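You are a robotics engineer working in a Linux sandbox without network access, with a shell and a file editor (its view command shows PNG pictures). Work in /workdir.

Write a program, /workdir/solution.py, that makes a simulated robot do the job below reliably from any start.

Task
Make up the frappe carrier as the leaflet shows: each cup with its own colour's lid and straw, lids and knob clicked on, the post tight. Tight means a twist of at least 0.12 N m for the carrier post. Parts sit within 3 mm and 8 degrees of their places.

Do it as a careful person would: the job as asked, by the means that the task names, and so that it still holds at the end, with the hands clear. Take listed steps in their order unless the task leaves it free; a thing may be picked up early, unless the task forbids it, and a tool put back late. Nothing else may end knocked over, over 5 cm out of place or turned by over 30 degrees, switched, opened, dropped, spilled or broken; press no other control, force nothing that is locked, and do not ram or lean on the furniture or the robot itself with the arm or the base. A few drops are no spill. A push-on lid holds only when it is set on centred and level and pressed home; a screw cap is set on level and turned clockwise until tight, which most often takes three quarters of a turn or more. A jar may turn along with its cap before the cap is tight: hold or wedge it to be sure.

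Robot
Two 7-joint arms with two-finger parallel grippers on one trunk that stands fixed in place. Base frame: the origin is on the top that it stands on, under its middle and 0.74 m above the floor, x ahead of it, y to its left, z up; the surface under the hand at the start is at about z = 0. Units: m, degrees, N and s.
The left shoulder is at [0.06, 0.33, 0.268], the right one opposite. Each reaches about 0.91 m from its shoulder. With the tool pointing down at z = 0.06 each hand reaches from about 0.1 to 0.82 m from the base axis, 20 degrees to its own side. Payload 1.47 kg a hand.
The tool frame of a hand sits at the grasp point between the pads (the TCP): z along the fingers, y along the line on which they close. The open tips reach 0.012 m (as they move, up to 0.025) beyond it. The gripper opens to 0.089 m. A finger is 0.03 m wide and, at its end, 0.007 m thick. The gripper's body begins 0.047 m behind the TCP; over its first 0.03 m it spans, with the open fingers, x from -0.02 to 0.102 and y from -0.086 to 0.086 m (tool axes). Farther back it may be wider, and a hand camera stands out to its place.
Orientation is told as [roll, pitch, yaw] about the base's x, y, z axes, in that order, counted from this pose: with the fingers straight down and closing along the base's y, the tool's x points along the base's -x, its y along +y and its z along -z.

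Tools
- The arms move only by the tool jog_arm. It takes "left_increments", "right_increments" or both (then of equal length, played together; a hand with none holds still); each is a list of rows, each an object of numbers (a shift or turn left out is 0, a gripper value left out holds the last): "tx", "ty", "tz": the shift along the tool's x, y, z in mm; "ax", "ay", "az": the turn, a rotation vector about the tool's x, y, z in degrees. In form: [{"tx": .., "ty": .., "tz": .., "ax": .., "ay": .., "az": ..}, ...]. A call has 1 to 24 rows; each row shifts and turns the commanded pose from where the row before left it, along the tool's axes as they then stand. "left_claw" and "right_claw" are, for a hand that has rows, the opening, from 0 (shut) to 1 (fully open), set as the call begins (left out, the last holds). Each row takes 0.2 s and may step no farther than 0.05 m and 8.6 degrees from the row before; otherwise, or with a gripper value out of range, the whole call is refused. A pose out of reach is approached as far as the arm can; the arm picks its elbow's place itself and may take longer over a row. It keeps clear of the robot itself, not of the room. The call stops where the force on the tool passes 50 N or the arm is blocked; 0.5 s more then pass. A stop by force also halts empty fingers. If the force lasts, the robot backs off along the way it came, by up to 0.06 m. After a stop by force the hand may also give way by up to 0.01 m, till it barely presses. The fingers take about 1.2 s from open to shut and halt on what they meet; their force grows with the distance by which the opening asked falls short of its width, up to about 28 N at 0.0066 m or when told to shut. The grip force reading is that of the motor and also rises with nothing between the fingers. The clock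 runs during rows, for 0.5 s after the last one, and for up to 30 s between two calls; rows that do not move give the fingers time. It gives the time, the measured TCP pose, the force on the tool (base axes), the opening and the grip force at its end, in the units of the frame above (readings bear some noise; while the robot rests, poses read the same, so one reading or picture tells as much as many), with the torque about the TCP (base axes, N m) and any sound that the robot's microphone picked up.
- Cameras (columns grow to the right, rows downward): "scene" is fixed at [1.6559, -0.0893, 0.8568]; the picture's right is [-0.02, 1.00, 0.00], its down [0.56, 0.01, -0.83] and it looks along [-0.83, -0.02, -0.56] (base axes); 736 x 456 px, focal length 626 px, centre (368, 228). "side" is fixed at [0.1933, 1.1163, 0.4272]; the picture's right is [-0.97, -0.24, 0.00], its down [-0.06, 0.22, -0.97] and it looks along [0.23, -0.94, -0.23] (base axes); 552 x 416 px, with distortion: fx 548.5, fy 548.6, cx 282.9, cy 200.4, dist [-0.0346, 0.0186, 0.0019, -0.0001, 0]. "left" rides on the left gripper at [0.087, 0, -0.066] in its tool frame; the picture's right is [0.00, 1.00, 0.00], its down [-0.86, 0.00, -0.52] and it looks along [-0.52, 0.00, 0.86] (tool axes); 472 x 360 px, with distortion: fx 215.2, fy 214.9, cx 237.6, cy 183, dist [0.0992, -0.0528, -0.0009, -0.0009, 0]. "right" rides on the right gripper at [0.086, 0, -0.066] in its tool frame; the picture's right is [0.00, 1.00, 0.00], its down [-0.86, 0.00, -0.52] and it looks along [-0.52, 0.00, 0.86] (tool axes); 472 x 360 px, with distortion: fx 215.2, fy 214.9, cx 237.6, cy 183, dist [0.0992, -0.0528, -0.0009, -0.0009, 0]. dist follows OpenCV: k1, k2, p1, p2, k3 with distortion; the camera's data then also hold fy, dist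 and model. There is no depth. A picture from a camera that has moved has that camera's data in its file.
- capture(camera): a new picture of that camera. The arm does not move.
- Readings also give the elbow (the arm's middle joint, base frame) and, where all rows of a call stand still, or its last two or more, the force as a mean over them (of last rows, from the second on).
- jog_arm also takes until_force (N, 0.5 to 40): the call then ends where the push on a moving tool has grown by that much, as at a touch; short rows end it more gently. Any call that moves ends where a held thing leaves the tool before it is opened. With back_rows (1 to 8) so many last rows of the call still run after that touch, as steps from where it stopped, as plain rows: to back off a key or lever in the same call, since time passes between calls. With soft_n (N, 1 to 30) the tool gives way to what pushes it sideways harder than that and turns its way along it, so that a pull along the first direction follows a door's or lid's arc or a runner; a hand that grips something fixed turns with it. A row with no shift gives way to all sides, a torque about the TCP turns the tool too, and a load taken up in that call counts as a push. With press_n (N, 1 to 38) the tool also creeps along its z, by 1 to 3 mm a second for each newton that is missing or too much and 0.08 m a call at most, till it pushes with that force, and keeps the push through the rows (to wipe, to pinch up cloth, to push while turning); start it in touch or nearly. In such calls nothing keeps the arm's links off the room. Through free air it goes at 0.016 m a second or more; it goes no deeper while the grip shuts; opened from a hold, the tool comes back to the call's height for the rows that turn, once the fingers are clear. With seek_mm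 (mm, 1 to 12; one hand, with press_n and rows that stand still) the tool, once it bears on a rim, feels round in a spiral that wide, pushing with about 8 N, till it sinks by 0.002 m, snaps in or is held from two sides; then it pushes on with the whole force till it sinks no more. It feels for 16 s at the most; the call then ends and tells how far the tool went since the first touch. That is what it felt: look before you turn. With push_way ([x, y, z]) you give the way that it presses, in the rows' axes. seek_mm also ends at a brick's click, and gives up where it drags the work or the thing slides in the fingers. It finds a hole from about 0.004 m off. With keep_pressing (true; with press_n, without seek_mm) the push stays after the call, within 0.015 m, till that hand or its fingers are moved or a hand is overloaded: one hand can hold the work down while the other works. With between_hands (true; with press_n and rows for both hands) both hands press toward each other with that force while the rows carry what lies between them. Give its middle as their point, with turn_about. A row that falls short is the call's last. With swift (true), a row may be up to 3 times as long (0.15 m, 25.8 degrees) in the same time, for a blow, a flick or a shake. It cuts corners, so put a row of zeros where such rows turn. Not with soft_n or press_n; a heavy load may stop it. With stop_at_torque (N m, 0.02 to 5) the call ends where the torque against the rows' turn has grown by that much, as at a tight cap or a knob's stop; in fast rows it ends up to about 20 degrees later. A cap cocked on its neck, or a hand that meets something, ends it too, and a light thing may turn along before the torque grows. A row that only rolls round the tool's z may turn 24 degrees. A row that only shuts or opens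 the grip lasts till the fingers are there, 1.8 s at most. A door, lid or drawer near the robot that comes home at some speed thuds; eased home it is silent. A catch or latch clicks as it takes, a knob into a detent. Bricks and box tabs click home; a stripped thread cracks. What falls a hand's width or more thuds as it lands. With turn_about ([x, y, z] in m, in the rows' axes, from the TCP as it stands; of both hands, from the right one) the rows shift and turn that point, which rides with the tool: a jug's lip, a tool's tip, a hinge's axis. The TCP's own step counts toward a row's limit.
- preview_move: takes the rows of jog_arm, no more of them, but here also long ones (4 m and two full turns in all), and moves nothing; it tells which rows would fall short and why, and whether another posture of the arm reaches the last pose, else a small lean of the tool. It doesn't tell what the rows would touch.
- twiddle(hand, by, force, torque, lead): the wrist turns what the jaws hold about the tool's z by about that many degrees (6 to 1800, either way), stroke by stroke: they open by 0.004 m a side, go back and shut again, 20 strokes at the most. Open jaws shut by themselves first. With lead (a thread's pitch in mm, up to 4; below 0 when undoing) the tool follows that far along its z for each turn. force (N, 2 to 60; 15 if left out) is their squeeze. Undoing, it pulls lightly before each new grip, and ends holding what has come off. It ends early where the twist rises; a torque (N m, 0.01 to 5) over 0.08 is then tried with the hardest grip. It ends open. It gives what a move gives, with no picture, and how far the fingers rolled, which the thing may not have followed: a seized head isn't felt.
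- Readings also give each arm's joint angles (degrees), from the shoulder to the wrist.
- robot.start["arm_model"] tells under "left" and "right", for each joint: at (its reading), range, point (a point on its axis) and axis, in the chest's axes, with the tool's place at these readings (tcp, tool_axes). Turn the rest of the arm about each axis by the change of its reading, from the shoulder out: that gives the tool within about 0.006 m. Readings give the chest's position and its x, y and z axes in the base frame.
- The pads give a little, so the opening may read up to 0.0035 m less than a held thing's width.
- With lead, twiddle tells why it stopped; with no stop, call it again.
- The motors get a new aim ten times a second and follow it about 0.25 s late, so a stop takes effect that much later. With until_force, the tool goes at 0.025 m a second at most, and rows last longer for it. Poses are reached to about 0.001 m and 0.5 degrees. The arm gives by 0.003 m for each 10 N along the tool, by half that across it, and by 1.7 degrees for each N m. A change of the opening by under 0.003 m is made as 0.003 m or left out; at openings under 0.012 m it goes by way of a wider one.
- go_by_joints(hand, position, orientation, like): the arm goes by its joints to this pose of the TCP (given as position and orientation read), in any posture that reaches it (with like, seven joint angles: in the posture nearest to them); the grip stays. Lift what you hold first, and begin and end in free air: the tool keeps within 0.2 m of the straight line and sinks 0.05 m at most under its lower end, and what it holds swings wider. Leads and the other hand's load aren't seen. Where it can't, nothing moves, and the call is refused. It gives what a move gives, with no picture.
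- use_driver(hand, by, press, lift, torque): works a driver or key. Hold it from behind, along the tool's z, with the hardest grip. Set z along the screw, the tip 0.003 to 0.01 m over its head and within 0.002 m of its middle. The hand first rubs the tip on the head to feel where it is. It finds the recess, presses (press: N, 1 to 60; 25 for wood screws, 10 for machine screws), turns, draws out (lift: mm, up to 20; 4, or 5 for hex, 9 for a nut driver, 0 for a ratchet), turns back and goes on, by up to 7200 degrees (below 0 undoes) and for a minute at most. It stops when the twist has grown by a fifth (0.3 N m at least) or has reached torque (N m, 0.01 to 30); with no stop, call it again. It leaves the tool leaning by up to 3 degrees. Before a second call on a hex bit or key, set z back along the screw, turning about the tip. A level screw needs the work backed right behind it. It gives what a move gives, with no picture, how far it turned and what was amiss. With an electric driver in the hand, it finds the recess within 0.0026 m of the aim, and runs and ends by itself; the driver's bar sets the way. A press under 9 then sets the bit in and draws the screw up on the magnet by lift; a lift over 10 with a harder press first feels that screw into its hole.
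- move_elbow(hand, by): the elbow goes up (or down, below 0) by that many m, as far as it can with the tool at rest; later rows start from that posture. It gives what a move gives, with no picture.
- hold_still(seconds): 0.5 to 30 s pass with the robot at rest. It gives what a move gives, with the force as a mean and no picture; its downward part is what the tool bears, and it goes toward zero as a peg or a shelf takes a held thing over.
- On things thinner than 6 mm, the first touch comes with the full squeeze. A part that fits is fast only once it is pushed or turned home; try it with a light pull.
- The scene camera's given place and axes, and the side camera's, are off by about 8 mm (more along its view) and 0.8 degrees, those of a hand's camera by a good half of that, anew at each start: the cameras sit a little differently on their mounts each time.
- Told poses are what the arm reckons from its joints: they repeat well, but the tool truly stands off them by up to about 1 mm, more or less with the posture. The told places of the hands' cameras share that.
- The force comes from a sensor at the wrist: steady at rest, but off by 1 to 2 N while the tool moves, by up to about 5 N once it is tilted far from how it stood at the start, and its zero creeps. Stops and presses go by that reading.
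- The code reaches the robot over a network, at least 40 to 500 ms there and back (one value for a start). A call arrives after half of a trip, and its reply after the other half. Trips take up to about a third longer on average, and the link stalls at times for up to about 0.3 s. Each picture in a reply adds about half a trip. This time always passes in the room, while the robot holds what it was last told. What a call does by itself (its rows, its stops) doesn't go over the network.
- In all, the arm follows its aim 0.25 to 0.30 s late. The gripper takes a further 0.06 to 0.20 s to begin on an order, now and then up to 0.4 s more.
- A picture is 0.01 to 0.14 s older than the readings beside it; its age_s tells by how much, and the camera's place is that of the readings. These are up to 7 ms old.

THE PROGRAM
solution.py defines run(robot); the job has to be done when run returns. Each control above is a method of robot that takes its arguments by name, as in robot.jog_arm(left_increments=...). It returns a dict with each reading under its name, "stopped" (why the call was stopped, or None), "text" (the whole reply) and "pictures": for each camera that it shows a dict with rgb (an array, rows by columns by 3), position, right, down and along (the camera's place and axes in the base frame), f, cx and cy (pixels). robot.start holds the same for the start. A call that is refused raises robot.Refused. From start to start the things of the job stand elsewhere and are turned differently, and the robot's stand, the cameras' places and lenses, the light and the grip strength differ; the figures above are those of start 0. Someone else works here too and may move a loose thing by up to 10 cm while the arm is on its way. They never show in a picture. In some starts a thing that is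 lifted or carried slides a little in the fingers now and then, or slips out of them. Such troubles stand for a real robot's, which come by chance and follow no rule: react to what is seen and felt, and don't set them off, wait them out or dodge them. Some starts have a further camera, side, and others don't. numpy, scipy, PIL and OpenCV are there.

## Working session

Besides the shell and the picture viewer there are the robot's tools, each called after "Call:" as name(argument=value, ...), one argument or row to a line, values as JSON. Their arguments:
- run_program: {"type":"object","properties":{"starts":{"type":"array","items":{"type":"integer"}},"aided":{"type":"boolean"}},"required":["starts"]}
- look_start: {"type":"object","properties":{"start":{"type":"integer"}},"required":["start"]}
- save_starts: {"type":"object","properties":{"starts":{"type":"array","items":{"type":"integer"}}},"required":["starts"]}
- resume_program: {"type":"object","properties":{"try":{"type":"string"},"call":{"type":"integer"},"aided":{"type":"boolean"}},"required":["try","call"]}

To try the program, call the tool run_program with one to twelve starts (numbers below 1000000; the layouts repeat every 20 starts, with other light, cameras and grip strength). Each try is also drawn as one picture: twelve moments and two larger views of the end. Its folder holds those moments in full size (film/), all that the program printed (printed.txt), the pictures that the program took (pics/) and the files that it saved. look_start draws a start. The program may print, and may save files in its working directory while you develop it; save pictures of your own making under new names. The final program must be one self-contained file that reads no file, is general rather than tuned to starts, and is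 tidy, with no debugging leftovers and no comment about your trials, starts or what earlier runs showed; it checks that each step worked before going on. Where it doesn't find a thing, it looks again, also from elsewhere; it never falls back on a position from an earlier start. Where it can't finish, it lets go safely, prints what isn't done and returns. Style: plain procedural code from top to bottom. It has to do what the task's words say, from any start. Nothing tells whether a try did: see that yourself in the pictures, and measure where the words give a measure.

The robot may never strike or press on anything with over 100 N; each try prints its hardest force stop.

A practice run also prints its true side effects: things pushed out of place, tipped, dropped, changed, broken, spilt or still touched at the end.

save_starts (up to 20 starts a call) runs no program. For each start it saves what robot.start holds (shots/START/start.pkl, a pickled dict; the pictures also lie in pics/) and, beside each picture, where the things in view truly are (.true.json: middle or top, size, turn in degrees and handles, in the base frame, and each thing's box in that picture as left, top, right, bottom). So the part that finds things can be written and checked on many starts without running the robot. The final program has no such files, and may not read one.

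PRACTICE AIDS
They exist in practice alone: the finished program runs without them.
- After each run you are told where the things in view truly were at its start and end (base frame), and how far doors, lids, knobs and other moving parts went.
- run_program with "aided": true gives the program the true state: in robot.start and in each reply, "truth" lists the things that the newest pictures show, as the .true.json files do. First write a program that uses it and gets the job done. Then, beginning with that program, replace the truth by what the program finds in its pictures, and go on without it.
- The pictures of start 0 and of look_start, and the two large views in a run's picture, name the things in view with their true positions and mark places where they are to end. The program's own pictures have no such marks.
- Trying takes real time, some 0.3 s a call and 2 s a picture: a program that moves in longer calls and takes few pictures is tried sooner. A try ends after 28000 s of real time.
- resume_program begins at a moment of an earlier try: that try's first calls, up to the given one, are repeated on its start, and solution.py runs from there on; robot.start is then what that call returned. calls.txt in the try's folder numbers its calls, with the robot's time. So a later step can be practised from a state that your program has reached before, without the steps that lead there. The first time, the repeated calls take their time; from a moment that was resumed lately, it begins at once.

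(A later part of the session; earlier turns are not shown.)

```bash
cd /workdir && cat src/c_arm.py src/d_look.py
```

```text
# ---------------------------------------------------------------- the arm and the room round it

def call(control, **arguments):
    try:
        state['reply'] = getattr(state['robot'], control)(**arguments)
    except state['robot'].Refused as refusal:
        raise RuntimeError(f'{control} was refused: {refusal}')
    return state['reply']


def reading(name):
    return np.array(state['reply'][f"{state['hand']}_{name}"], float)


def tool_pose():
    return reading('position'), Rotation.from_euler('xyz', reading('orientation'), degrees=True).as_matrix() * [-1, 1, -1]


def shoulder(hand=None):
    start = state['robot'].start
    return np.add(start['chest position'], start['arm_model'][hand or state['hand']]['point'][0])


def chain(joints):
    """For rows of joint angles: the tool's places and axes, and a point and the direction of each joint's axis."""
    model = state['robot'].start['arm_model'][state['hand']]
    turn = np.tile(np.eye(3), (len(joints), 1, 1))
    shift = np.tile(state['robot'].start['chest position'], (len(joints), 1))
    points, axes = [], []
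    for i, (point, axis) in enumerate(zip(np.array(model['point']), unit(np.array(model['axis'])))):
        points.append(turn @ point + shift)
        axes.append(turn @ axis)
        turn = turn @ turned(np.radians(joints[:, i:i + 1] - model['at'][i]) * axis)
        shift = points[-1] - turn @ point
    return turn @ model['tcp'] + shift, turn @ np.transpose(model['tool_axes']), np.stack(points, 1), np.stack(axes, 1)


def postures(places, turns):
    """Joint angles with the elbow up for these tool poses, which of them are within easy reach, and the joints' places."""
    model = state['robot'].start['arm_model'][state['hand']]
    low, high = np.transpose(model['range'])
    joints = np.tile([0.0, 0, 0, 90, 0, 90, 0], (len(places), 1))
    wrist = places - 0.2 * turns[:, :, 2] - shoulder()
    joints[:, 0] = np.degrees(np.arctan2(wrist[:, 1], wrist[:, 0])) * model['axis'][0][2]
    _, now, _, axes = chain(joints)
    rest_of_turn = Rotation.from_matrix(turns @ now.transpose(0, 2, 1)).as_quat()
    joints[:, 6] = 2 * np.degrees(np.arctan2(np.sum(rest_of_turn[:, :3] * axes[:, 6], 1), rest_of_turn[:, 3]))
    free = [0, 1, 3, 4, 5, 6]
    for _ in range(20):
        place, now, points, axes = chain(joints)
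        error = np.hstack([places - place, 0.3 * Rotation.from_matrix(turns @ now.transpose(0, 2, 1)).as_rotvec()])
        slopes = np.concatenate([np.cross(axes, place[:, None] - points), 0.3 * axes], 2)[:, free]
        step = np.linalg.solve(slopes @ slopes.transpose(0, 2, 1) + 1e-4 * np.eye(6), slopes @ error[:, :, None])[:, :, 0]
        joints[:, free] += np.degrees(step / np.maximum(1, np.abs(step).max(1, keepdims=True) / 0.4))
        joints[:, 6] = (joints[:, 6] + 180) % 360 - 180
        joints[:, :6] = np.clip(joints[:, :6], low[:6] + 5, high[:6] - 5)
    easy = (np.linalg.norm(error, axis=1) < 0.001) & (np.abs(joints[:, 6]) < 145) & (joints[:, 5] > 10)
    return joints, easy & (np.linalg.norm(points[:, 5] - shoulder(), axis=1) < 0.638), points


def box_points(boxes, spacing):
    points = []
    for a, b in np.array(boxes):
        grid = np.stack(np.meshgrid(*[np.linspace(i, j, int(abs(j - i) / spacing) + 2) for i, j in zip(a, b)]), -1).reshape(-1, 3)
        points.append(grid[np.any(np.isclose(grid, a) | np.isclose(grid, b), 1)])
    return np.concatenate(points).astype(np.float32)


@functools.lru_cache(None)
def hand_points(gap):
    """Points on the finger tips, and on the rest of the hand, in tool axes."""
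    fingers = finger_boxes(gap)
    return box_points(fingers[:4], 0.007), box_points([*fingers[4:], *HAND], 0.014)


def cells(points):
    """Where points lie on the height map, whose cells are 2 mm wide."""
    return (points[..., :2] + np.float32([0.3, 1.0])) / np.float32(0.002)


def obstacles(skip=None):
    """Maps of the height of all that is known, widened by 2, 8, 20 and 48 mm."""
    pieces = [piece for other in parts() if other is not skip and not other.get('held') for piece in slices(other)]
    pieces += [slab_corners(name) for name in SLABS if things[name]['p'] is not None]
    other_arm = (*shoulder(OTHER[state['hand']])[:2], 0.1, 0.65)
    pieces += [[x, y, top] + radius * level(np.arange(16) * np.pi / 8) for x, y, radius, top in state['fixtures'] + [other_arm]]
    leaflet = things['leaflet']
    for up in np.linspace(0, LEAFLET[1], 40) if leaflet['p'] is not None else []:
        strip = on_leaflet(np.array([-1, 1, 1, -1]) * LEAFLET[0], [up, up, LEAFLET[1] + 0.01, LEAFLET[1] + 0.01])
        strip[:, 2] = strip[0, 2] + 0.006
        pieces.append(leaflet['p'] + strip @ frame(leaflet).T)
    heights = np.zeros((900, 750), np.float32)
    for piece in sorted(pieces, key=lambda piece: piece[:, 2].max()):
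        fill(heights, cells(piece), piece[:, 2].max())
    kernels = [cv2.getStructuringElement(shape, (3, 3)) for shape in (cv2.MORPH_RECT, cv2.MORPH_CROSS, cv2.MORPH_CROSS)]
    maps = {}
    for n in range(24):
        heights = cv2.dilate(heights, kernels[n % 3])
        if 2 * n + 2 in (2, 8, 20, 48):
            maps[2 * n + 2] = heights
    return maps


def headroom(heights, points):
    """For each row of points, by how much the lowest one clears the height map."""
    below = cv2.remap(heights, np.ascontiguousarray(cells(points), np.float32), None, cv2.INTER_NEAREST)
    return (points[..., 2] - below).min(1)


def carried(points, places, turns):
    """Points in tool axes, for each of these tool poses."""
    return places[:, None].astype(np.float32) + points @ turns.transpose(0, 2, 1).astype(np.float32)


def arm_headroom(maps, joints):
    """By how much the upper arm, the forearm and the wrist clear the things under them."""
    links = [joints[:, a] + (joints[:, b] - joints[:, a]) * share for a, b in ((1, 3), (3, 5), (5, 6)) for share in (0.25, 0.5, 0.75, 1)]
    return headroom(maps[48], np.stack(links, 1)) - 0.05


def pose_costs(places, turns, gap, maps):
    """How awkward it is to come down on these tool poses: infinite where the hand would touch or the arm not reach."""
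    tips, body = hand_points(round(float(gap), 3))
    costs = (1 + turns[:, 2, 2]) * 1.5
    costs[turns[:, 2, 2] > 0.04] = np.inf
    for hand, place, turn in state['barred']:
        near = (np.linalg.norm((places - place) * [1, 1, 0.4], axis=1) < 0.04) & (np.sum(turns * turn, (1, 2)) > 2.7)
        costs[near & (hand == state['hand'])] = np.inf
    for points, least, margin, wider in ((tips, 0.001, 2, 8), (body, 0.005, 8, 20)):
        left = np.flatnonzero(np.isfinite(costs))
        for chunk in np.array_split(left, len(left) // 300 + 1) if len(left) else []:
            world = carried(points, places[chunk], turns[chunk])
            costs[chunk] += np.where(headroom(maps[margin], world) < least, np.inf, 0.5 * (headroom(maps[wider], world) < least))
    left = np.flatnonzero(np.isfinite(costs))
    if len(left):
        joints, easy, points = postures(places[left], turns[left])
        easy &= (arm_headroom(maps, points) > 0) & (np.linalg.norm(points[:, 5] + 0.07 * UP - shoulder(), axis=1) < 0.642)
        costs[left] += np.where(easy, 0.3 * (joints[:, 6] / 145) ** 4 + 0.2 * (joints[:, 4] / 90) ** 2, np.inf)
    return costs


def tool_poses(p, a, feet, axes):
    """For each way of holding a part (its foot and axis in tool axes), 24 tool poses round the part at p, a."""
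    spokes = rings(np.array([[1.0, 0]]), a, 24)[0]
    part = np.stack([spokes, np.cross(a, spokes), np.broadcast_to(a, spokes.shape)], 2)
    radial = unit(np.cross([0, -1, 0], axes))
    turns = part @ np.stack([radial, np.cross(axes, radial), axes], 1)[:, None]
    return (p - (turns @ feet[:, None, :, None])[..., 0]).reshape(-1, 3), turns.reshape(-1, 3, 3)


def load():
    """The part in the hand, with its pose brought up to date; None if the hand is empty."""
    for thing in parts():
        if thing.get('held'):
            place, turn = tool_pose()
            thing['p'], thing['a'] = place + turn @ thing['held'][0], turn @ thing['held'][1]
            return thing
    return None


def follow(poses, step=0.04, claw=None, **options):
    """Moves the tool through these poses in straight lines; tells why it was stopped, if it was."""
    rows, (place, turn) = [], tool_pose()
    for goal, goal_turn in poses:
        spin = Rotation.from_matrix(turn.T @ goal_turn).as_rotvec()
        count = int(max(np.linalg.norm(goal - place) / step, np.degrees(np.linalg.norm(spin)) / 8)) + 1
        for i in range(count):
            shift = (goal - place) / count @ turn @ turned(spin * i / count)
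            rows.append(dict(zip(('tx', 'ty', 'tz', 'ax', 'ay', 'az'), np.r_[shift * 1000, np.degrees(spin) / count].tolist())))
        place, turn = goal, goal_turn
    if claw is not None:
        options[state['hand'] + '_claw'] = float(np.clip(claw / FULL_GAP, 0, 1))
    for chunk in np.array_split(rows, (len(rows) - 1) // 24 + 1):
        stopped = call('jog_arm', **{state['hand'] + '_increments': list(chunk)}, **options)['stopped']
        if load() and reading('finger_gap') < 0.4 * load()['width']:
            raise RuntimeError(f"the {load()['name']} slipped out of the fingers")
        if stopped:
            return stopped
    return None


def rise(height, **options):
    place, turn = tool_pose()
    return follow([(place + height * UP, turn)], **options)


def set_gap(gap):
    follow([tool_pose()], claw=gap)


def swing(turn, place):
    """A tool's orientation as its lean (a rotation vector) and its turn from the direction of the arm."""
    axis = np.cross(-UP, turn[:, 2])
    lean = unit(axis) * np.arctan2(np.linalg.norm(axis), -turn[2, 2])
    ahead, arm = turned(-lean) @ turn[:, 0], place - 0.2 * turn[:, 2] - shoulder()
    heading = np.arctan2(arm[1], arm[0])
    return np.r_[lean, heading + (np.arctan2(ahead[1], ahead[0]) - heading + np.pi) % (2 * np.pi) - np.pi]


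def on_top(xy):
    """How far points lie inside the part of the table between the robot and the mat's far side."""
    corners = [shoulder('left'), shoulder('right'), *slab_corners('mat')] if things['mat']['p'] is not None else None
    if corners is None:
        return np.ones(xy.shape[:-1])
    hull = cv2.convexHull(np.float32(corners)[:, :2].copy())[:, 0]
    sides = unit(np.roll(hull, -1, 0) - hull)
    return ((xy[..., None, 1] - hull[:, 1]) * sides[:, 0] - (xy[..., None, 0] - hull[:, 0]) * sides[:, 1]).min(-1)


def travel(goal, goal_turn, claw=None):
    """Goes up, across and down to a pose, on the lowest way that is clear, within reach and over the table."""
    (place, turn), maps, held = tool_pose(), obstacles(), load()
    points = np.vstack(hand_points(round(float(reading('finger_gap')), 3)) + (hand_points(round(claw, 3)) if claw else ()))
    if held:
        points = np.vstack([points, (slices(held).reshape(-1, 3) - place) @ turn]).astype(np.float32)
    first, last = swing(turn, place), swing(goal_turn, goal)
    way = (goal - place) * [1, 1, 0]
    share = np.linspace(0, 1, int(max(np.linalg.norm(way) / 0.025, np.degrees(np.abs(last - first)).max() / 6)) + 2)[:, None]
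    angles = first + (last - first) * share
    turns = turned(angles[:, :3]) @ turned(angles[:, 3:] * UP) * [1, -1, -1]
    routes = []
    for bulge in (0, 0.06, -0.06, 0.12, -0.12, 0.2, -0.2) if np.linalg.norm(way) > 0.1 else (0,):
        path = (place + way * share + np.cross(UP, unit(way)) * bulge * np.sin(np.pi * share)) * [1, 1, 0]
        needed = 0.015 - headroom(maps[20], carried(points, path, turns))
        needed[[0, -1]] = place[2], goal[2]
        path[:, 2] = np.minimum(np.maximum.accumulate(needed), np.maximum.accumulate(needed[::-1])[::-1])
        path[:, 2] = np.max([path[:, 2], np.r_[path[1:, 2], 0], np.r_[0, path[:-1, 2]]], 0)
        _, easy, joints = postures(path, turns)
        risk = 3 * np.mean(np.clip(0.12 - on_top(path), 0, 1)) if held else 0
        routes.append((path[:, 2].mean() + 0.2 * abs(bulge) + risk + np.mean(~easy | (arm_headroom(maps, joints) < 0)), path))
    path = min(routes, key=lambda route: route[0])[1]
    if path[0, 2] > place[2] + 0.004:
        expect(rise(path[0, 2] - place[2], step=0.03))
    expect(follow([*zip(path[1:], turns[1:]), (path[-1], goal_turn), (goal, goal_turn)], claw=claw))
    if np.linalg.norm(reading('position') - goal) > 0.006:
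        state['barred'].append((state['hand'], goal, goal_turn))
        raise RuntimeError('the arm fell short')


def expect(stopped):
    if stopped:
        raise RuntimeError(f'the arm was stopped: {stopped}')


def go_by_joints(place, turn):
    joints = postures(place[None], turn[None])[0][0]
    angles = Rotation.from_matrix(turn * [-1, 1, -1]).as_euler('xyz', degrees=True)
    expect(call('go_by_joints', hand=state['hand'], position=place.tolist(), orientation=angles.tolist(), like=joints.tolist())['stopped'])


def upright_tool(heading):
    """The tool pointing down with its camera on this side."""
    return turned(heading * UP) * [1, -1, -1]


def park():
    """Takes the hand up, out to its own side and back."""
    side = np.sign(shoulder()[1])
    rise(max(0, 0.4 - reading('position')[2]))
    go_by_joints(shoulder() * [1, 1, 0] + 0.4 * level(2.2 * side) + 0.42 * UP, upright_tool(2.2 * side))


# ---------------------------------------------------------------- looking

FLAT_PLAY = (0.02, 0.02, 1e-5, 1e-5, 1e-5, 0.1)


def look(name=None):
    name = name or state['hand']
    picture = state['robot'].capture(camera=name)['pictures'][name]
    view = make_view(name, picture, tool_pose() if name == state['hand'] else None, reading('finger_gap'))
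    state['count'] = view['number'] = state['count'] + 1
    if load():
        view['load'] = slices(load())
    elif name == state['hand']:
        state['views'] = state['views'][-13:] + [view]
    return view


def views_of(thing):
    """The pictures taken since the thing last moved."""
    return [view for view in state['views'] if view['number'] > thing.get('moved', 0)]


def look_at(point, distance, earlier=(), lowest=0.0, tries=3):
    """Takes a picture of a point, from as different a side as it can from those of the earlier pictures."""
    start = state['robot'].start
    picture, maps = start['pictures'][state['hand']], obstacles()
    turn = Rotation.from_euler('xyz', start[state['hand'] + '_orientation'], degrees=True).as_matrix() * [-1, 1, -1]
    eye, along = (picture['position'] - np.array(start[state['hand'] + '_position'])) @ turn, picture['along'] @ turn
    leans = np.radians([-30, -15, 0, 15, 0, 15])
    feet = eye + along * distance * np.array([1, 1, 1, 1, 1.3, 1.3])[:, None]
    places, turns = tool_poses(point, UP, feet, -np.column_stack([np.sin(leans), 0 * leans, np.cos(leans)]))
    places[:, 2] = np.maximum(places[:, 2], lowest)
    costs = pose_costs(places - 0.02 * UP, turns, FULL_GAP, {margin: maps[max(margin, 20)] for margin in maps})
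    sights = places + turns @ eye - point
    costs += 0.5 * np.linalg.norm(places - reading('position'), axis=1) + 3 * np.linalg.norm(sights, axis=1) + 2 * (unit(sights)[:, 2] < 0.7)
    costs += 0.7 * (headroom(maps[2], point + sights[:, None] * np.linspace(0.06 / distance, 1, 40)[:, None]) < 0)
    for view in earlier:
        costs += 2 * np.exp(-np.sum((unit(sights) - unit(view['eye'] - point)) ** 2, 1) / 0.25)
    if not np.isfinite(costs.min()):
        raise RuntimeError('there is no place to look from')
    try:
        travel(places[np.argmin(costs)], turns[np.argmin(costs)], FULL_GAP)
    except RuntimeError:
        if not tries:
            raise
        return look_at(point, distance, earlier, lowest, tries - 1)
    return look()


def table_spots(step, margin):
    spots = spots_round(things['mat']['p'], 0.8, step)
    return spots[(on_top(spots) > -margin) | (inside('mat', spots) > -0.13) & (on_top(spots) > -2 * margin)]


def adopt(thing, found, views):
    """Takes over a pose that a search gave, and sharpens it."""
    thing['score'], thing['p'], thing['a'] = found
    fit(thing, views, (0.004, 0.004, 0.001) + (0.1 if tilt(thing['a']) > 1 else 1e-4,) * 3, pivot=middle(thing))
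    straws = [things[colour + ' straw'] for colour in COLOURS]
    if thing['kind'] == 'straw' and all(s['p'] is not None and tilt(s['a']) < 10 and not s.get('placed') for s in straws):
        feet = np.array([straw['p'] for straw in straws]) * [1, 1, 0]
        if np.abs(feet - feet.mean(0)).max() < 0.07:
            things['rack'].update(p=feet.mean(0), a=np.linalg.svd(feet - feet.mean(0))[2][0])


def find_carrier():
    """Finds the carrier from afar, then from close by, and with it how the cameras sit."""
    carrier = things['carrier']
    for attempt in range(4):
        scene = look('scene')
        score, p, a = search(carrier, [scene], np.tile(spots_round(np.array([0.45, 0.0]), 0.5, 0.01), (12, 1)))
        far = p if score > 0.4 else np.array([0.45, 0.25 * (attempt - 1.5), 0])
        views = [look_at(far, 0.4, lowest=0.36)]
        score, p, a = search(carrier, views, np.tile(spots_round(far, 0.08 if score > 0.4 else 0.35, 0.008), (30, 1)))
        if score > 0.55:
            carrier['p'], carrier['a'] = p, a
            state['mount']['scene'][:3] = np.clip((p - far) @ scene['axes'], -0.04, 0.04)
            return scene, views
    raise RuntimeError('the carrier is nowhere to be seen')


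def find_flat(name, views, spots, axes):
    thing = things[name]
    tries = [search(thing, views, spots, axes=axes())]
    while max(found[0] for found in tries) < 0.45 and len(tries) < 4:
        tries.append(search(thing, views, spots, axes=axes()))
    thing['score'], thing['p'], thing['a'] = max(tries, key=lambda found: found[0])
    fit(thing, views, FLAT_PLAY, (6, 4, 3, 2))


def calibrate(views):
    """Finds how the hand's camera sits on its mount, from four pictures of the carrier."""
    carrier = things['carrier']
    while len(views) < 4:
        views.append(look_at(carrier['p'], 0.3, views, lowest=0.23))
    fit(carrier, views, FLAT_PLAY, (10, 8, 6, 4, 3, 2, 2, 1.5), mount=True)
    if match(carrier, views)[0] < 0.6:
        raise RuntimeError('the pictures of the carrier do not agree')
    balance(views)


def survey():
    """Finds the carrier, the mat, the leaflet and all the parts."""
    scene, views = find_carrier()
    carrier, mat = things['carrier'], things['mat']
    fit(carrier, [scene], (1e-5,) * 6, (6, 4, 3, 2), mount=True)
    find_flat('mat', [scene] + views, spots_round(carrier['p'], 0.1, 0.003), lambda: carrier['a'])
    balance([scene])
    spots = np.tile(spots_round(carrier['p'], 0.6, 0.015), (8, 1))
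    away = np.arctan2(*(spots - carrier['p'][:2]).T[::-1])
    find_flat('leaflet', [scene] + views, spots, lambda: level(away - np.pi / 2 + random.uniform(-1.1, 1.1, len(spots))))
    calibrate(views)
    look_round()
    for name in ('mat', 'leaflet'):
        fit(things[name], state['views'], FLAT_PLAY, (8, 6, 4, 3, 2))
    balance(state['views'])
    loose = [thing for thing in things.values() if thing['kind'] in SHAPES]
    spots = table_spots(0.004, 0.04)
    for thing in loose:
        found = search(thing, state['views'], spots[inside('mat', spots) > -0.03])
        if found[0] > 0.38:
            adopt(thing, found, state['views'])
    for thing in loose:
        if thing['p'] is None or match(thing, state['views'])[0] < 0.6:
            found = find(thing, state['views'], spots)
            if found[0] > 0.38:
                adopt(thing, found, state['views'])
    if things['post']['p'] is not None:
        state['fixtures'].append((*things['post']['p'][:2], 0.006, 0.022))


def look_round(count=3):
    """Takes pictures of both ends of the mat."""
    mat = things['mat']
    for end in sorted((mat['p'] + 0.28 * mat['a'], mat['p'] - 0.28 * mat['a']), key=lambda end: end[1]):
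        views = []
        while len(views) < count:
            views.append(look_at(end, 0.34, views, lowest=0.23))


def seek(thing):
    """Looks for a part that isn't where it was: first round its last place, then over the whole table."""
    last, thing['p'], thing['moved'] = thing['p'], None, state['count']
    if last is not None:
        last = np.r_[last[:2], 0.02]
        for _ in range(2):
            look_at(last, 0.32, views_of(thing), lowest=0.2)
        found = find(thing, views_of(thing), spots_round(last, 0.16, 0.004), 1)
        if found[0] > 0.55:
            return adopt(thing, found, views_of(thing))
    for point in (things['mat']['p'], (things['mat']['p'] + shoulder() * [1, 1, 0]) / 2):
        look_at(point, 0.4, views_of(thing), lowest=0.25)
    look_round(2)
    found = find(thing, views_of(thing), table_spots(0.004, 0.1), 1)
    if found[0] < 0.42:
        raise RuntimeError(f"the {thing['name']} is nowhere to be seen")
    return adopt(thing, found, views_of(thing))


def review(view, target):
    """Follows other loose parts that this picture shows to have moved."""
    for thing in parts():
        if thing is not target and not thing.get('placed') and np.linalg.norm(middle(thing) - view['eye']) < 0.45:
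            score, sight = match(thing, [view])
            if sight > 0.7 and score < 0.2:
                found = search(thing, [view], spots_round(thing['p'], 0.13, 0.003))
                if found[0] > 0.6 and np.linalg.norm(found[1] - thing['p']) > 0.008:
                    thing['moved'] = view['number'] - 1
                    adopt(thing, found, [view])


def locate(thing):
    """Measures a loose part from the hand's pose above it; tells whether the hand is still in place to take it."""
    view, before = look(), (middle(thing), thing['a'])
    review(view, thing)
    fit(thing, [view], (0.004, 0.004, 1e-4, 1e-4, 1e-4, 1e-4), (6, 4, 2))
    score = match(thing, [view])[0]
    if score < 0.4 or np.linalg.norm(middle(thing) - before[0]) > 0.008:
        found = find(thing, [view], spots_round(before[0], 0.13, 0.003))
        thing['moved'] = view['number'] - 1
        if found[0] < 0.5:
            seek(thing)
        else:
            adopt(thing, found, [view])
        return False
    rim = ground(thing['p'] + 0.5 * SHAPES[thing['kind']][1, 0] * level(np.arange(8) * np.pi / 4))
    if score < 0.62 or tilt(thing['a']) > 1 or np.ptp(rim) > 0:
        if thing.get('studied', -1) < thing.get('moved', 0):
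            views = [view, look_at(middle(thing), 0.2, [view])]
            views.append(look_at(middle(thing), 0.2, views))
            adopt(thing, find(thing, views, spots_round(middle(thing), 0.015, 0.003), 1), views)
            thing['studied'] = state['count']
            return False
    fit(thing, [view], (0.003, 0.003, 3e-4) + (0.01 if tilt(thing['a']) > 1 else 1e-4,) * 3, pivot=middle(thing))
    return True


def measure_grip(thing, view):
    """Measures how the part sits between the fingers, allowing for a slide or a swivel."""
    place, turn = view['tool']
    pivot, hidden = place + turn[:, 2] * (finger_reach(thing['width']) - 0.008), [cover(view, thing)]
    slip = np.zeros(3)
    for spread, count in ((1, 2500), (0.35, 600), (0.12, 300)):
        slips = slip + random.normal(size=(count, 3)) * spread * np.r_[0, random.uniform(0, 1.3, count - 1)][:, None]
        swivel = turned(0.2 * slips[:, 2:] * turn[:, 1])
        feet, axes = pivot + swivel @ (thing['p'] - pivot) + slips[:, :2] * (0.004, 0.008) @ turn[:, ::2].T, swivel @ thing['a']
        scores, sight = rate(thing, feet, axes, [view], hidden, 120)
        best = np.argmax(scores * sight / (sight + 0.2) - 0.06 * np.linalg.norm(slips, axis=1) ** 0.5)
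        slip = slips[best]
    thing['p'], thing['a'] = feet[best], axes[best]
    fit(thing, [view], (0.001, 0.0005, 0.001, 0.01, 0.02, 0.01), axes=turn, pivot=pivot)
    thing['held'], view['load'] = ((thing['p'] - place) @ turn, thing['a'] @ turn), slices(thing)
    return match(thing, [view])[0]


def measure_carrier(view):
    """Brings the carrier's pose up to date, and with it that of the parts on it; tells whether it was seen."""
    carrier = things['carrier']
    placed = [(thing, (thing['p'] - carrier['p']) @ frame(carrier)) for thing in parts() if thing.get('placed')]

    def take_along():
        for thing, local in placed:
            thing['p'] = on_carrier(*local)

    before = carrier['p'], carrier['a']
    fit(carrier, [view], (0.002, 0.002, 1e-5, 1e-5, 1e-5, 0.01), (4, 2, 1.5))
    take_along()
    score, sight = match(carrier, [view])
    if score < 0.45 and sight > 0.1:
        spots = np.tile(spots_round(before[0], 0.12, 0.004), (4, 1))
        found = search(carrier, [view], spots, axes=unit(before[1] + random.normal(size=(len(spots), 3)) * [0.2, 0.2, 0]))
        carrier['p'], carrier['a'] = found[1:] if found[0] > max(0.45, score + 0.1) else before
        take_along()
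        fit(carrier, [view], (0.002, 0.002, 1e-5, 1e-5, 1e-5, 0.01))
        take_along()
    return match(carrier, [view])[0] > 0.35
```

```bash
cd /workdir && cat src/e_job.py; cat mk.py ed.py wrap.py L dev.py
```

```text
# ---------------------------------------------------------------- taking and putting

LID_OVERLAP = 0.006
CUP_FLOOR = 0.002


def seat_of(thing):
    """The part that this one is set on; None if that is the carrier."""
    below = {'knob': 'post', 'lid': thing['colour'] + ' cup', 'straw': thing['colour'] + ' lid'}
    return things[below[thing['kind']]] if thing['kind'] in below else None


def goal(thing):
    """Where the part's foot belongs, and how far above that it begins to go in."""
    kind, below = thing['kind'], seat_of(thing)
    if kind == 'post':
        return on_carrier(0, 0, SLABS['carrier'][2]), 0.011
    if kind == 'knob':
        return below['p'] + 0.15 * below['a'], 0.012
    if kind == 'lid':
        return below['p'] + (size(below)[1] - LID_OVERLAP) * below['a'], LID_OVERLAP
    if kind == 'straw':
        top = below['p'] + size(below)[1] * below['a']
        return np.r_[top[:2], WELL_FLOOR + CUP_FLOOR], top[2] - WELL_FLOOR - CUP_FLOOR
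    well = POT_WELLS[int(thing['name'][-1]) - 1] if kind == 'pot' else {**CUP_WELLS, **TIN_WELLS}[thing['colour']]
    return on_carrier(*well, WELL_FLOOR), SLABS['carrier'][2] - WELL_FLOOR


@functools.lru_cache(None)
def holds(kind):
    """The ways to hold a part: its foot and axis in tool axes, its width, the tool's lean and a cost."""
    ways, (radii, heights) = [], SHAPES[kind][1:-1].T
    for rank, (height, width, depth) in enumerate(GRIPS[kind]):
        for lean in (0, 10, 20, 30, 45, 60, 75, 90, -10, -20, -30, -45, -60, -75, -90):
            axis = -np.array([np.sin(np.radians(lean)), 0, np.cos(np.radians(lean))])
            for aside in (0, 0.008, -0.008):
                foot = [aside, 0, finger_reach(width) - depth] - height * axis
                points = np.vstack(hand_points(width)) - foot
                along = points @ axis
                room = np.linalg.norm(points - along[:, None] * axis, axis=1) - np.interp(along - 0.001, heights, radii, -1, -1)
                if room.min() > -0.0015:
                    ways.append((foot, axis, width, abs(lean), abs(lean) / 100 + 0.25 * rank + 0.3 * (aside != 0)))
    return [np.array(column) for column in zip(*ways)]


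def opening(width):
    return min(FULL_GAP, width + 0.014)


def hold_costs(thing, p, a, maps, wanted=True):
    """For each way to hold the part at this pose: the cost of the best tool pose, and that pose."""
    feet, axes, widths, _, _ = holds(thing['kind'])
    places, turns = tool_poses(p, a, feet, axes)
    costs = np.full(len(places), np.inf)
    chosen = np.repeat(np.broadcast_to(wanted, len(feet)), 24)
    costs[chosen] = pose_costs(places[chosen], turns[chosen], opening(widths.max()), maps)
    best = np.arange(len(feet)) * 24 + costs.reshape(-1, 24).argmin(1)
    return costs[best], places[best], turns[best]


def free_spots(thing, maps):
    """A few level, open spots within easy reach where the part can be set down, the best first."""
    spots = table_spots(0.02, 0)
    round_it = spots[:, None] + 0.05 * level(np.arange(8) * np.pi / 4)[:, :2]
    floor = ground(spots)
    room = [headroom(maps[48], np.dstack([points, np.broadcast_to(0.009, points.shape[:2])])) > 0 for points in (spots[:, None], round_it)]
    reach = np.linalg.norm(spots - shoulder()[:2], axis=1)
    costs = np.linalg.norm(spots - thing['p'][:2], axis=1) + 0.4 * ~room[1] + 4 * np.clip(np.abs(reach - 0.47) - 0.12, 0, 1)
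    costs += 4 * np.clip(0.12 - on_top(spots), 0, 1)
    costs[~room[0] | (np.ptp(ground(round_it), axis=1) > 0) | (floor > 0.01)] = np.inf
    chosen = []
    while np.isfinite(costs.min()) and len(chosen) < 3:
        chosen.append(spots[np.argmin(costs)])
        costs[np.linalg.norm(spots - chosen[-1], axis=1) < 0.09] = np.inf
    return chosen


def resting_axes(thing, spot):
    """How the part can be left at a spot: standing, or else lying, in a few directions."""
    (foot, top) = SHAPES[thing['kind']][1], SHAPES[thing['kind']][np.argmax(SHAPES[thing['kind']][:, 0])]
    slope = np.arctan2(top[0] - foot[0], max(top[1], 0.01))
    heading = np.arctan2(*(shoulder()[:2] - spot)[::-1]) + np.radians([0, 60, -60, 180])
    return [UP] * (thing['kind'] != 'straw'), list(np.cos(slope) * level(heading) + np.sin(slope) * UP) * (thing['kind'] != 'lid')


def plan(thing):
    """How to take a part: the tool's pose, the part's width there, and where to leave it if it can't go straight in."""
    maps = obstacles(thing)
    _, _, widths, leans, own = holds(thing['kind'])
    here, places, turns = hold_costs(thing, thing['p'], thing['a'], maps)
    there = hold_costs(thing, goal(thing)[0], UP, maps, leans <= LEANS[thing['kind']])[0] + own
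    total, stop, standing = here + there, None, there
    for lying, spot in [(lying, spot) for lying in (0, 1) for spot in free_spots(thing, maps)] if np.isinf(total.min()) else []:
        for axis in resting_axes(thing, spot)[lying]:
            foot = rest(thing, spot[None], axis[None])[0]
            costs = hold_costs(thing, foot, axis, maps)[0]
            if np.isfinite((costs + (standing if lying else there)).min()):
                standing = standing if lying else np.minimum(standing, costs)
                total, stop = here + costs + own, (foot, axis)
            if np.isfinite(total.min()):
                break
        if np.isfinite(total.min()):
            break
    if np.isinf(total.min()):
        raise RuntimeError(f"there is no way to take the {thing['name']}")
    best = np.argmin(total)
    return places[best], turns[best], widths[best], stop


def take(thing):
    """Grips a part and lifts it off; returns where it has to be set down first, if anywhere."""
    for _ in range(6):
        if thing['p'] is None:
            seek(thing)
        place, turn, width, stop = plan(thing)
        travel(place + 0.06 * UP, turn, opening(width))
        before = thing['p'], thing['a']
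        if locate(thing):
            break
    else:
        raise RuntimeError(f"the {thing['name']} can't be made out")
    twist = turned(np.cross(before[1], thing['a']))
    place, turn = thing['p'] + twist @ (place - before[0]), twist @ turn
    follow([(place + 0.055 * UP, turn)])
    thing['moved'], thing['placed'] = state['count'], False
    follow([(place + 0.012 * UP, turn)], step=0.005, until_force=5)
    if reading('position')[2] < place[2] + 0.016:
        follow([(place, turn)], step=0.003, until_force=5)
    if reading('position')[2] > place[2] + 0.003:
        raise RuntimeError(f"the fingers met something on their way to the {thing['name']}")
    set_gap(0)
    if not 0.5 * width < reading('finger_gap') + 0.001 < width + 0.005:
        raise RuntimeError(f"the fingers did not close on the {thing['name']}")
    place, turn = tool_pose()
    foot, axis = (thing['p'] - place) @ turn, thing['a'] @ turn
    thing['held'], thing['width'] = (foot * [1, 0, 1], unit(axis * [1, 0, 1])), width
    if measure_grip(thing, look()) < 0.3:
        raise RuntimeError(f"what the fingers hold doesn't look like the {thing['name']}")
    if thing['kind'] in ('post', 'straw') and tilt(thing['a']) < 20:
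        expect(rise(0.04, step=0.008))
    return stop


def aim(thing, p, a):
    """The tool's pose, nearest to its present one, that puts the held part's foot at p and its axis along a."""
    turn = tool_pose()[1]
    axis = np.cross(turn @ thing['held'][1], a)
    turn = turned(unit(axis) * np.arcsin(min(1, np.linalg.norm(axis)))) @ turn
    return p - turn @ thing['held'][0], turn


def carry(thing, p, a, height):
    """Takes the held part to this height over a pose, with the hand turned so that it can come down; False if it can't."""
    places, turns = tool_poses(p, a, *(np.array([value]) for value in thing['held']))
    costs = pose_costs(places, turns, opening(thing['width']), obstacles())
    costs += 0.05 * (1 - turns[:, :, 0] @ tool_pose()[1][:, 0])
    if np.isfinite(costs.min()):
        place, turn = places[np.argmin(costs)] + height * UP, turns[np.argmin(costs)]
        if np.linalg.norm(place - reading('position')) > 0.012 or np.trace(turn.T @ tool_pose()[1]) < 2.99:
            travel(place + 0.025 * UP, turn)
        expect(follow([(place, turn)], step=0.005, until_force=5))
    return np.isfinite(costs.min())


def let_go(thing):
    """Opens the fingers and takes the hand up from the part."""
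    load()
    thing['held'], thing['moved'] = None, state['count']
    set_gap(opening(thing['width']))
    expect(rise(0.06, step=0.012))


def set_down(thing, stop=None):
    """Leaves the held part at a free spot."""
    stops = [stop] if stop else []
    for lying, spot in [(lying, spot) for lying in (0, 1) for spot in free_spots(thing, obstacles())]:
        stops += [(rest(thing, spot[None], axis[None])[0], axis) for axis in resting_axes(thing, spot)[lying]]
    for p, a in stops:
        if carry(thing, p, a, 0.025):
            measure_grip(thing, look())
            follow([aim(thing, p + 0.015 * UP, a)], step=0.01)
            follow([aim(thing, p - 0.003 * UP, a)], step=0.0015, until_force=2.5)
            let_go(thing)
            thing['p'], thing['a'] = np.r_[thing['p'][:2], p[2]], a
            return
    raise RuntimeError(f"there is no free spot for the {thing['name']}")


def line_up(thing):
    """Brings the held part right over its seat, going by pictures of both; False if the grip doesn't allow it."""
    clear = 0.035 if thing['kind'] in ('lid', 'knob') else 0.014
    for attempt in range(5):
        p, depth = goal(thing)
        if tilt(-thing['held'][1]) > LEANS[thing['kind']] or not carry(thing, p, UP, depth + clear):
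            return False
        view, expected = look(), thing['p']
        held = measure_grip(thing, view)
        if not measure_carrier(view):
            return False
        if seat_of(thing):
            fit(seat_of(thing), [view], (0.0015, 0.0015, 1e-4, 1e-4, 1e-4, 1e-4))
        if held > 0.3 and np.linalg.norm(goal(thing)[0] - p) + np.linalg.norm(thing['p'] - expected) < 0.005 and tilt(thing['a']) < 4:
            return True
    return False


def lower(thing):
    """Lets the held part down into its seat; tells how far above its goal it came to rest."""
    p, depth = goal(thing)
    follow([aim(thing, p + (depth + 0.009) * UP, UP)], step=0.008)
    follow([aim(thing, p + (depth + 0.003) * UP, UP)], step=0.002, until_force=4)
    if depth > 0.03 and not follow([aim(thing, p + (depth - 0.008) * UP, UP)], step=0.0015, until_force=3):
        follow([aim(thing, p + 0.008 * UP, UP)], step=0.005, until_force=4)
    if depth < 0.03 or load()['p'][2] < p[2] + 0.012:
        follow([aim(thing, p - 0.004 * UP, UP)], step=0.0012, until_force=3)
    return load()['p'][2] - p[2]


def clicked():
    return any(sound in str(state['reply'].get('heard')) for sound in ('click', 'snap'))


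def press(thing):
    """Pushes the held lid or knob home; tells whether it clicked."""
    for force in (13, 20, 28, 36):
        if not clicked():
            rise(-0.006 - 0.0006 * force, step=0.0012, until_force=force)
    home = clicked()
    rise(min(0.012, max(0, reading('contact_force')[2]) * 0.0003), step=0.003)
    return home


def tighten(post):
    """Screws the post down until the wrist feels it tight."""
    for _ in range(4):
        reply = call('twiddle', hand=state['hand'], by=1080, lead=1.25, torque=0.2)
        if 'torque asked' in str(reply['stopped']):
            return True
    return False


def sits(thing):
    """Looks whether a part stands in its place."""
    view = look()
    measure_carrier(view)
    p = goal(thing)[0]
    thing['p'], thing['a'] = p, UP
    fit(thing, [view], (0.003, 0.003, 0.001, 0.01, 0.01, 0.01), (4, 3, 2, 1.5))
    return match(thing, [view])[0] > 0.4 and np.linalg.norm(thing['p'] - p) < 0.0035 and tilt(thing['a']) < 5


def put_in(thing):
    """Puts the held part in its place and makes it fast; False if it has to be gripped anew first."""
    for _ in range(3):
        if not line_up(thing):
            return False
        short = lower(thing)
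        if short < {'post': 0.007, 'knob': 0.009, 'lid': 0.009}.get(thing['kind'], 0.004):
            if thing['kind'] not in ('knob', 'lid') or press(thing):
                break
        print(f"The {thing['name']} did not go in; trying again.")
        expect(rise(goal(thing)[1] + 0.01, step=0.008))
    else:
        return False
    thing['placed'] = True
    if thing['kind'] == 'post':
        load()
        thing['held'] = None
        thing['placed'] = tighten(thing)
    let_go(thing)
    thing['placed'] = thing['placed'] and sits(thing)
    return True


def recover():
    """After a mishap: frees the hand, keeping a part that it still holds."""
    thing = load()
    if thing and reading('finger_gap') < 0.4 * thing['width']:
        thing['held'], thing['moved'] = None, state['count']
        rise(0.05, step=0.02)
        seek(thing)
    elif thing:
        rise(0.04, step=0.01)
    else:
        set_gap(reading('finger_gap') + 0.012)
        rise(0.07, step=0.012)


def bring(thing):
    """Brings one part to its place, by way of free spots where the grip has to change."""
    mishap = False
    for _ in range(3):
        try:
            if mishap:
                mishap = False
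                recover()
            stop = None if thing.get('held') else take(thing)
            if stop or not put_in(thing):
                set_down(thing, stop)
            if thing.get('placed'):
                return True
        except RuntimeError as trouble:
            print(f"{thing['name']}: {trouble}")
            mishap = True
    return False


def run(robot):
    state.update(robot=robot, reply=robot.start, count=0, views=[], barred=[], fixtures=list(STAND),
                 mount={name: np.zeros(6) for name in ('left', 'right', 'scene')},
                 white={name: np.array([133.0, 122.0, 110.0]) for name in ('left', 'right', 'scene')})
    list_things()
    for state['hand'] in ('left', 'right'):
        rise(max(0, 0.4 - reading('position')[2]))
    state['hand'] = 'left'
    park()
    state['hand'] = 'right'
    go_by_joints(shoulder() * [1, 1, 0] + [0.25, 0.1, 0.42], upright_tool(0.4))
    survey()
    for kind in ('post', 'knob', 'pot', 'tin', 'cup', 'lid', 'straw'):
        for thing in [thing for thing in things.values() if thing['kind'] == kind]:
            if not bring(thing):
                print(f"Not done: the {thing['name']} and all after it.")
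                return
    rise(0.1)
    print('All parts are in place.')
import sys; sys.path.insert(0,'/workdir')
import dev
src=dev.build(); compile(src,'x','exec')
if sys.argv[1:]==['final']: open('/workdir/solution.py','w').write(src)
else:
    extra=open(sys.argv[1]).read() if sys.argv[1:] else 'entry=None\n'
    open('/workdir/solution.py','w').write("import sys\nsys.path.insert(0,'/workdir')\nimport wrap\nSRC="+repr(src)+"\n"+extra+"def run(robot):\n    wrap.run_logged(robot,SRC,entry)\n")
def sub(f,a,b,n=1):
    f='/workdir/src/'+{'a':'a_kit','b':'b_see','c':'c_arm','d':'d_look','e':'e_job'}[f]+'.py' if len(f)==1 else f
    s=open(f).read(); assert s.count(a)==n,(f,a,s.count(a)); open(f,'w').write(s.replace(a,b))
def func(f,name,new):
    import re
    f='/workdir/src/'+{'a':'a_kit','b':'b_see','c':'c_arm','d':'d_look','e':'e_job'}[f]+'.py'
    s=open(f).read(); m=re.search(r'^def %s\(.*?(?=\n\n\n|\Z)'%name,s,re.S|re.M); assert m,name
    tail=s[m.end():]; new=new.strip('\n')
    open(f,'w').write(s[:m.start()]+(new+(tail or '\n') if new else tail.lstrip('\n')))
# dev wrapper: runs the built program with logging (not part of the final program)
import os
os.environ['OMP_NUM_THREADS']=os.environ['OPENBLAS_NUM_THREADS']='1'
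import copy,sys,time,pickle,traceback,types,builtins
sys.path.insert(0,'/workdir')
import numpy as np, cv2
cv2.setNumThreads(1)
import dev
def make(src):
    M=types.ModuleType('main'); open('built.py','w').write(src); exec(compile(src,'built.py','exec'),M.__dict__); return M
def run_logged(robot,src,entry=None):
    M=make(src); TX=open('texts.txt','w',buffering=1); SN=[]; M.log=lambda *a: log(*a); F=open('log.txt','w',buffering=1); D={'depth':0,'truth':[],'n':0,'t0':time.time(),'view':None}
    def log(*a): print(f"{D['n']:4d} {M.state.get('reply',{}).get('clock',0):6.1f}"+' '*D['depth'],*a,file=F)
    def short(x):
        if isinstance(x,dict): return x.get('name') or 'v%s'%x.get('number')
        if isinstance(x,np.ndarray): return str(x.round(4).tolist()) if x.size<=3 else '..'
        if isinstance(x,(tuple,list)): return '('+','.join(short(y) for y in x[:4])+')'
        if isinstance(x,(float,np.floating)): return '%.4f'%x
        return str(x)
    class R:
        start=robot.start; Refused=robot.Refused
        def __getattr__(s,name):
            def f(**k):
                try: r=getattr(robot,name)(**k)
                finally: D['n']+=1
                if name=='capture': D['truth']=r.get('truth',[]) or []; return r
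                TX.write('%d %s\n'%(D['n'],' | '.join(l for l in r['text'].split('\n') if not l.startswith(('left_','right_','chest','clock')))))
                h=M.state['hand']; rows=k.get(h+'_increments')
                log('>',name,len(rows) if rows else '',{a:round(b,2) for a,b in k.items() if isinstance(b,(int,float))} or '',r[h+'_position'],r[h+'_orientation'],'gap',r[h+'_finger_gap'],'F',r[h+'_contact_force'],'q',[round(x) for x in r[h+'_joint angles']],r.get('heard') or '',('STOP '+r['stopped']) if r['stopped'] else '')
                return r
            return f
    def err(t):
        if t['p'] is None or t['kind'] not in M.SHAPES: return ''
        q=dev.true_for(M,t,D['truth']) if D['truth'] else None
        o=f"p {t['p'].round(4)} tilt {M.tilt(t['a']):.1f}"
        if t.get('held'): o+=f" held {(t['held'][0]*1000).round(1)} {np.degrees(np.arctan2(-t['held'][1][0],-t['held'][1][2])):.1f}"
        return o+(f" ERR {((M.middle(t)-q['centre'])*1000).round(1)} true tilt {q['tilt']}" if q else '')
    def wrap(name,pic=False):
        g=getattr(M,name)
        def f(*a,**k):
            if name not in QUIET: log(name,*[short(x) for x in a[:2]])
            if pic or name=='look_at': pre=copy.deepcopy((M.things,M.state['mount'],M.state['white'],M.state['fixtures']))
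            D['depth']+=1; t0=time.process_time()
            try: r=g(*a,**k)
            finally: D['depth']-=1
            t=a[0] if a and isinstance(a[0],dict) and 'kind' in a[0] else None; extra=''
            if name=='look': D['view']=r; D['vn']=D['n']; D['k']=D.get('k',0)+1; return r
            if pic and D['view'] is not None and D['view']['tool']:
                v=D['view']; c=t or M.things['carrier']
                if c['p'] is not None: extra='m %.2f/%.1f v%d'%(*M.match(c,[v]),v['number'])
                if name=='measure_carrier': extra+=f" c {c['p'][:2].round(4)} {np.degrees(np.arctan2(c['a'][1],c['a'][0])):.2f}"
                SN.append(dict(what=name,name=c['name'],n=D['vn'],k=D['k'],number=v['number'],hand=v['hand'],tool=v['tool'],gap=v['gap'],pre=pre,truth=D['truth'])); pickle.dump(SN,open('snaps.pkl','wb'))
                cv2.imwrite('v%03d.jpg'%v['number'],dev.draw(M,v,M.things.values(),2),[1,88])
            log('=',name,short(r),t['name'] if t else '',err(t) if t else '',extra,'cpu %.1f'%(time.process_time()-t0) if time.process_time()-t0>2 else '')
            if name=='survey':
                log('mount',{h:(m*1000).round(1).tolist() for h,m in M.state['mount'].items()},M.state['white'])
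                try: D['truth']=D['all']
                except KeyError: pass
                for x in M.things.values(): log('  ',x['name'],'%.2f'%x.get('score',0),err(x) or short((x['p'],x['a'])))
            if name in('survey','bring'):
                keep={k:v for k,v in M.state.items() if k not in('robot','views','reply')}
                pickle.dump((M.things,keep),open('state_%d.pkl'%D['n'],'wb'))
                if name=='bring': log('CHECKPOINT',D['n'],t['name'])
            return r
        setattr(M,name,f)
    QUIET={'look','adopt','measure_grip','measure_carrier','plan','sits','locate','find'}
    for n in 'survey seek take plan set_down line_up lower press tighten put_in recover bring adopt look look_at find'.split():
        if hasattr(M,n): wrap(n)
    for n in 'locate measure_grip measure_carrier sits'.split(): wrap(n,True)
    D['all']=robot.start.get('truth') or []
    def pr(*a): log('PRINT',*a); builtins.print(*a)
    M.print=pr
    try: (entry or (lambda M,r:M.run(r)))(M,R())
    except Exception: log(traceback.format_exc()); builtins.print(traceback.format_exc()[-600:])
    log('END cpu %.0f real %.0f'%(time.process_time(),time.time()-D['t0']))
#!/bin/bash
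# L run from to : compact log
awk -v a=${2:-0} -v b=${3:-99999} '$1+0>=a && $1+0<=b' /workdir/runs/$1/log.txt | grep -v "= adopt\|= find" | sed -e 's/(right hand)//; s/; the commanded.*//; s/the force on the tool //; s/changed by as much as was asked/touch/; s/stopped in //; s/right_claw/claw/; s/jog_arm/j/; s/until_force/uf/; s/true tilt/tt/; s/, /,/g; s/  */ /g; s/ q \[[^]]*\]//' | cut -c1-${W:-190}
import sys,glob,pickle,time,types,json
sys.path.insert(0,'/workdir')
import numpy as np, cv2
from tools import sheet,truth,start
np.set_printoptions(precision=4,suppress=True,linewidth=200)
def build():
    return ''.join(open(f).read() for f in sorted(glob.glob('/workdir/src/[a-z]_*.py')))
def load():
    src=build(); open('/workdir/tmp/built.py','w').write(src)
    M=types.ModuleType('main'); exec(compile(src,'/workdir/tmp/built.py','exec'),M.__dict__); return M
def tool_of(M,pic):
    C=np.stack([pic['right'],pic['down'],pic['along']],1)
    s,c=np.sin(np.radians(31)),np.cos(np.radians(31))
    Ct=np.array([[0,1,0],[-c,0,-s],[-s,0,c]]).T
    R=C@Ct.T
    return np.array(pic['position'])-R@[0.086,0,-0.066],R
def survey_views(M,run):
    return [M.make_view(h,r['pictures'][h],tool_of(M,r['pictures'][h]) if h!='scene' else None,0.0887) for h,r in pickle.load(open(f'/workdir/runs/{run}/log.pkl','rb')) if h!='left']
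def draw(M,view,ths,sc=2,cov=None):
    o=cv2.resize(np.clip(view['image'][:,:,::-1]*1.2,0,255).astype(np.uint8),None,fx=sc,fy=sc,interpolation=cv2.INTER_CUBIC)
    for t in ths:
        if t['p'] is None or t['kind']=='rack': continue
        X,T,w,paints=M.outline(t['kind'],t['p'][None],t['a'][None],M.camera(view)[0],120 if t['kind'] in M.SHAPES else 300)
        uv=M.project(view,X); hid=M.sample(M.cover(view,t),uv,9)[0]<X[0,:,2]
        for (x,y),k,h in zip(uv[0,:-len(paints)],w[0],hid):
            if k>0 and abs(x)<2000 and abs(y)<2000: cv2.circle(o,(int(round((x+0.5)*sc-0.5)),int(round((y+0.5)*sc-0.5))),1 if sc>2 else 0,(0,255,0) if h else (255,0,255),-1)
    if cov is not None:
        m=cv2.resize((M.cover(view,cov)>5).astype(np.uint8),None,fx=sc,fy=sc); o[cv2.morphologyEx(m,cv2.MORPH_GRADIENT,np.ones((2,2)))>0]=(0,255,255)
    return o
def true_for(M,t,T):
    key={'cup':t['colour']+' frappe cup','straw':t['colour']+' drinking straw','pot':'milk portion pot','tin':t['name'],'knob':'carrying knob','post':'carrier post'}.get(t['kind'])
    c=[x for x in T if x['name']==key]
    if not c or t['p'] is None: return None
    return min(c,key=lambda x:np.linalg.norm(x['centre']-M.middle(t)))
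def pic_of(run,n,hand='right'):
    from PIL import Image
    import os
    f=sorted([x for x in glob.glob(f'/workdir/runs/{run}/pics/*.png') if not os.path.basename(x).startswith('000')],key=lambda x:int(os.path.basename(x).split('_')[0]))[n-1]
    d=json.load(open(f[:-3]+'json')); d['rgb']=np.array(Image.open(f).convert('RGB')); return d
def snaps(run): return pickle.load(open(f'/workdir/runs/{run}/snaps.pkl','rb'))
def restore(M,run,s):
    import copy
    th,mount,white,fx=copy.deepcopy(s['pre']); M.things.clear(); M.things.update(th); M.state.update(mount=mount,white=white,fixtures=fx,hand=s['hand'])
    v=M.make_view(s['hand'],pic_of(run,s.get('k',s['number']),s['hand']),s['tool'],s['gap']); v['number']=s['number']
    for t in M.parts():
        if t.get('held'): v['load']=M.slices(t)
    return v
def all_views(M,run,upto=99):
    import os
    n=len([x for x in glob.glob(f'/workdir/runs/{run}/pics/*.png') if not os.path.basename(x).startswith('000')]); out=[]
    for k in range(2,min(n,upto)+1):
        p=pic_of(run,k)
        if p['rgb'].shape[1]!=472: continue
        v=M.make_view('right',p,tool_of(M,p),0.0887); v['number']=k; out.append(v)
    return out
def load_state(M,run,which=0):
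    f=sorted(glob.glob(f'/workdir/runs/{run}/state_*.pkl'),key=lambda x:int(x.split('_')[-1][:-4]))[which]
    th,st=pickle.load(open(f,'rb')); M.things.clear(); M.things.update(th); M.state.update(st)
```

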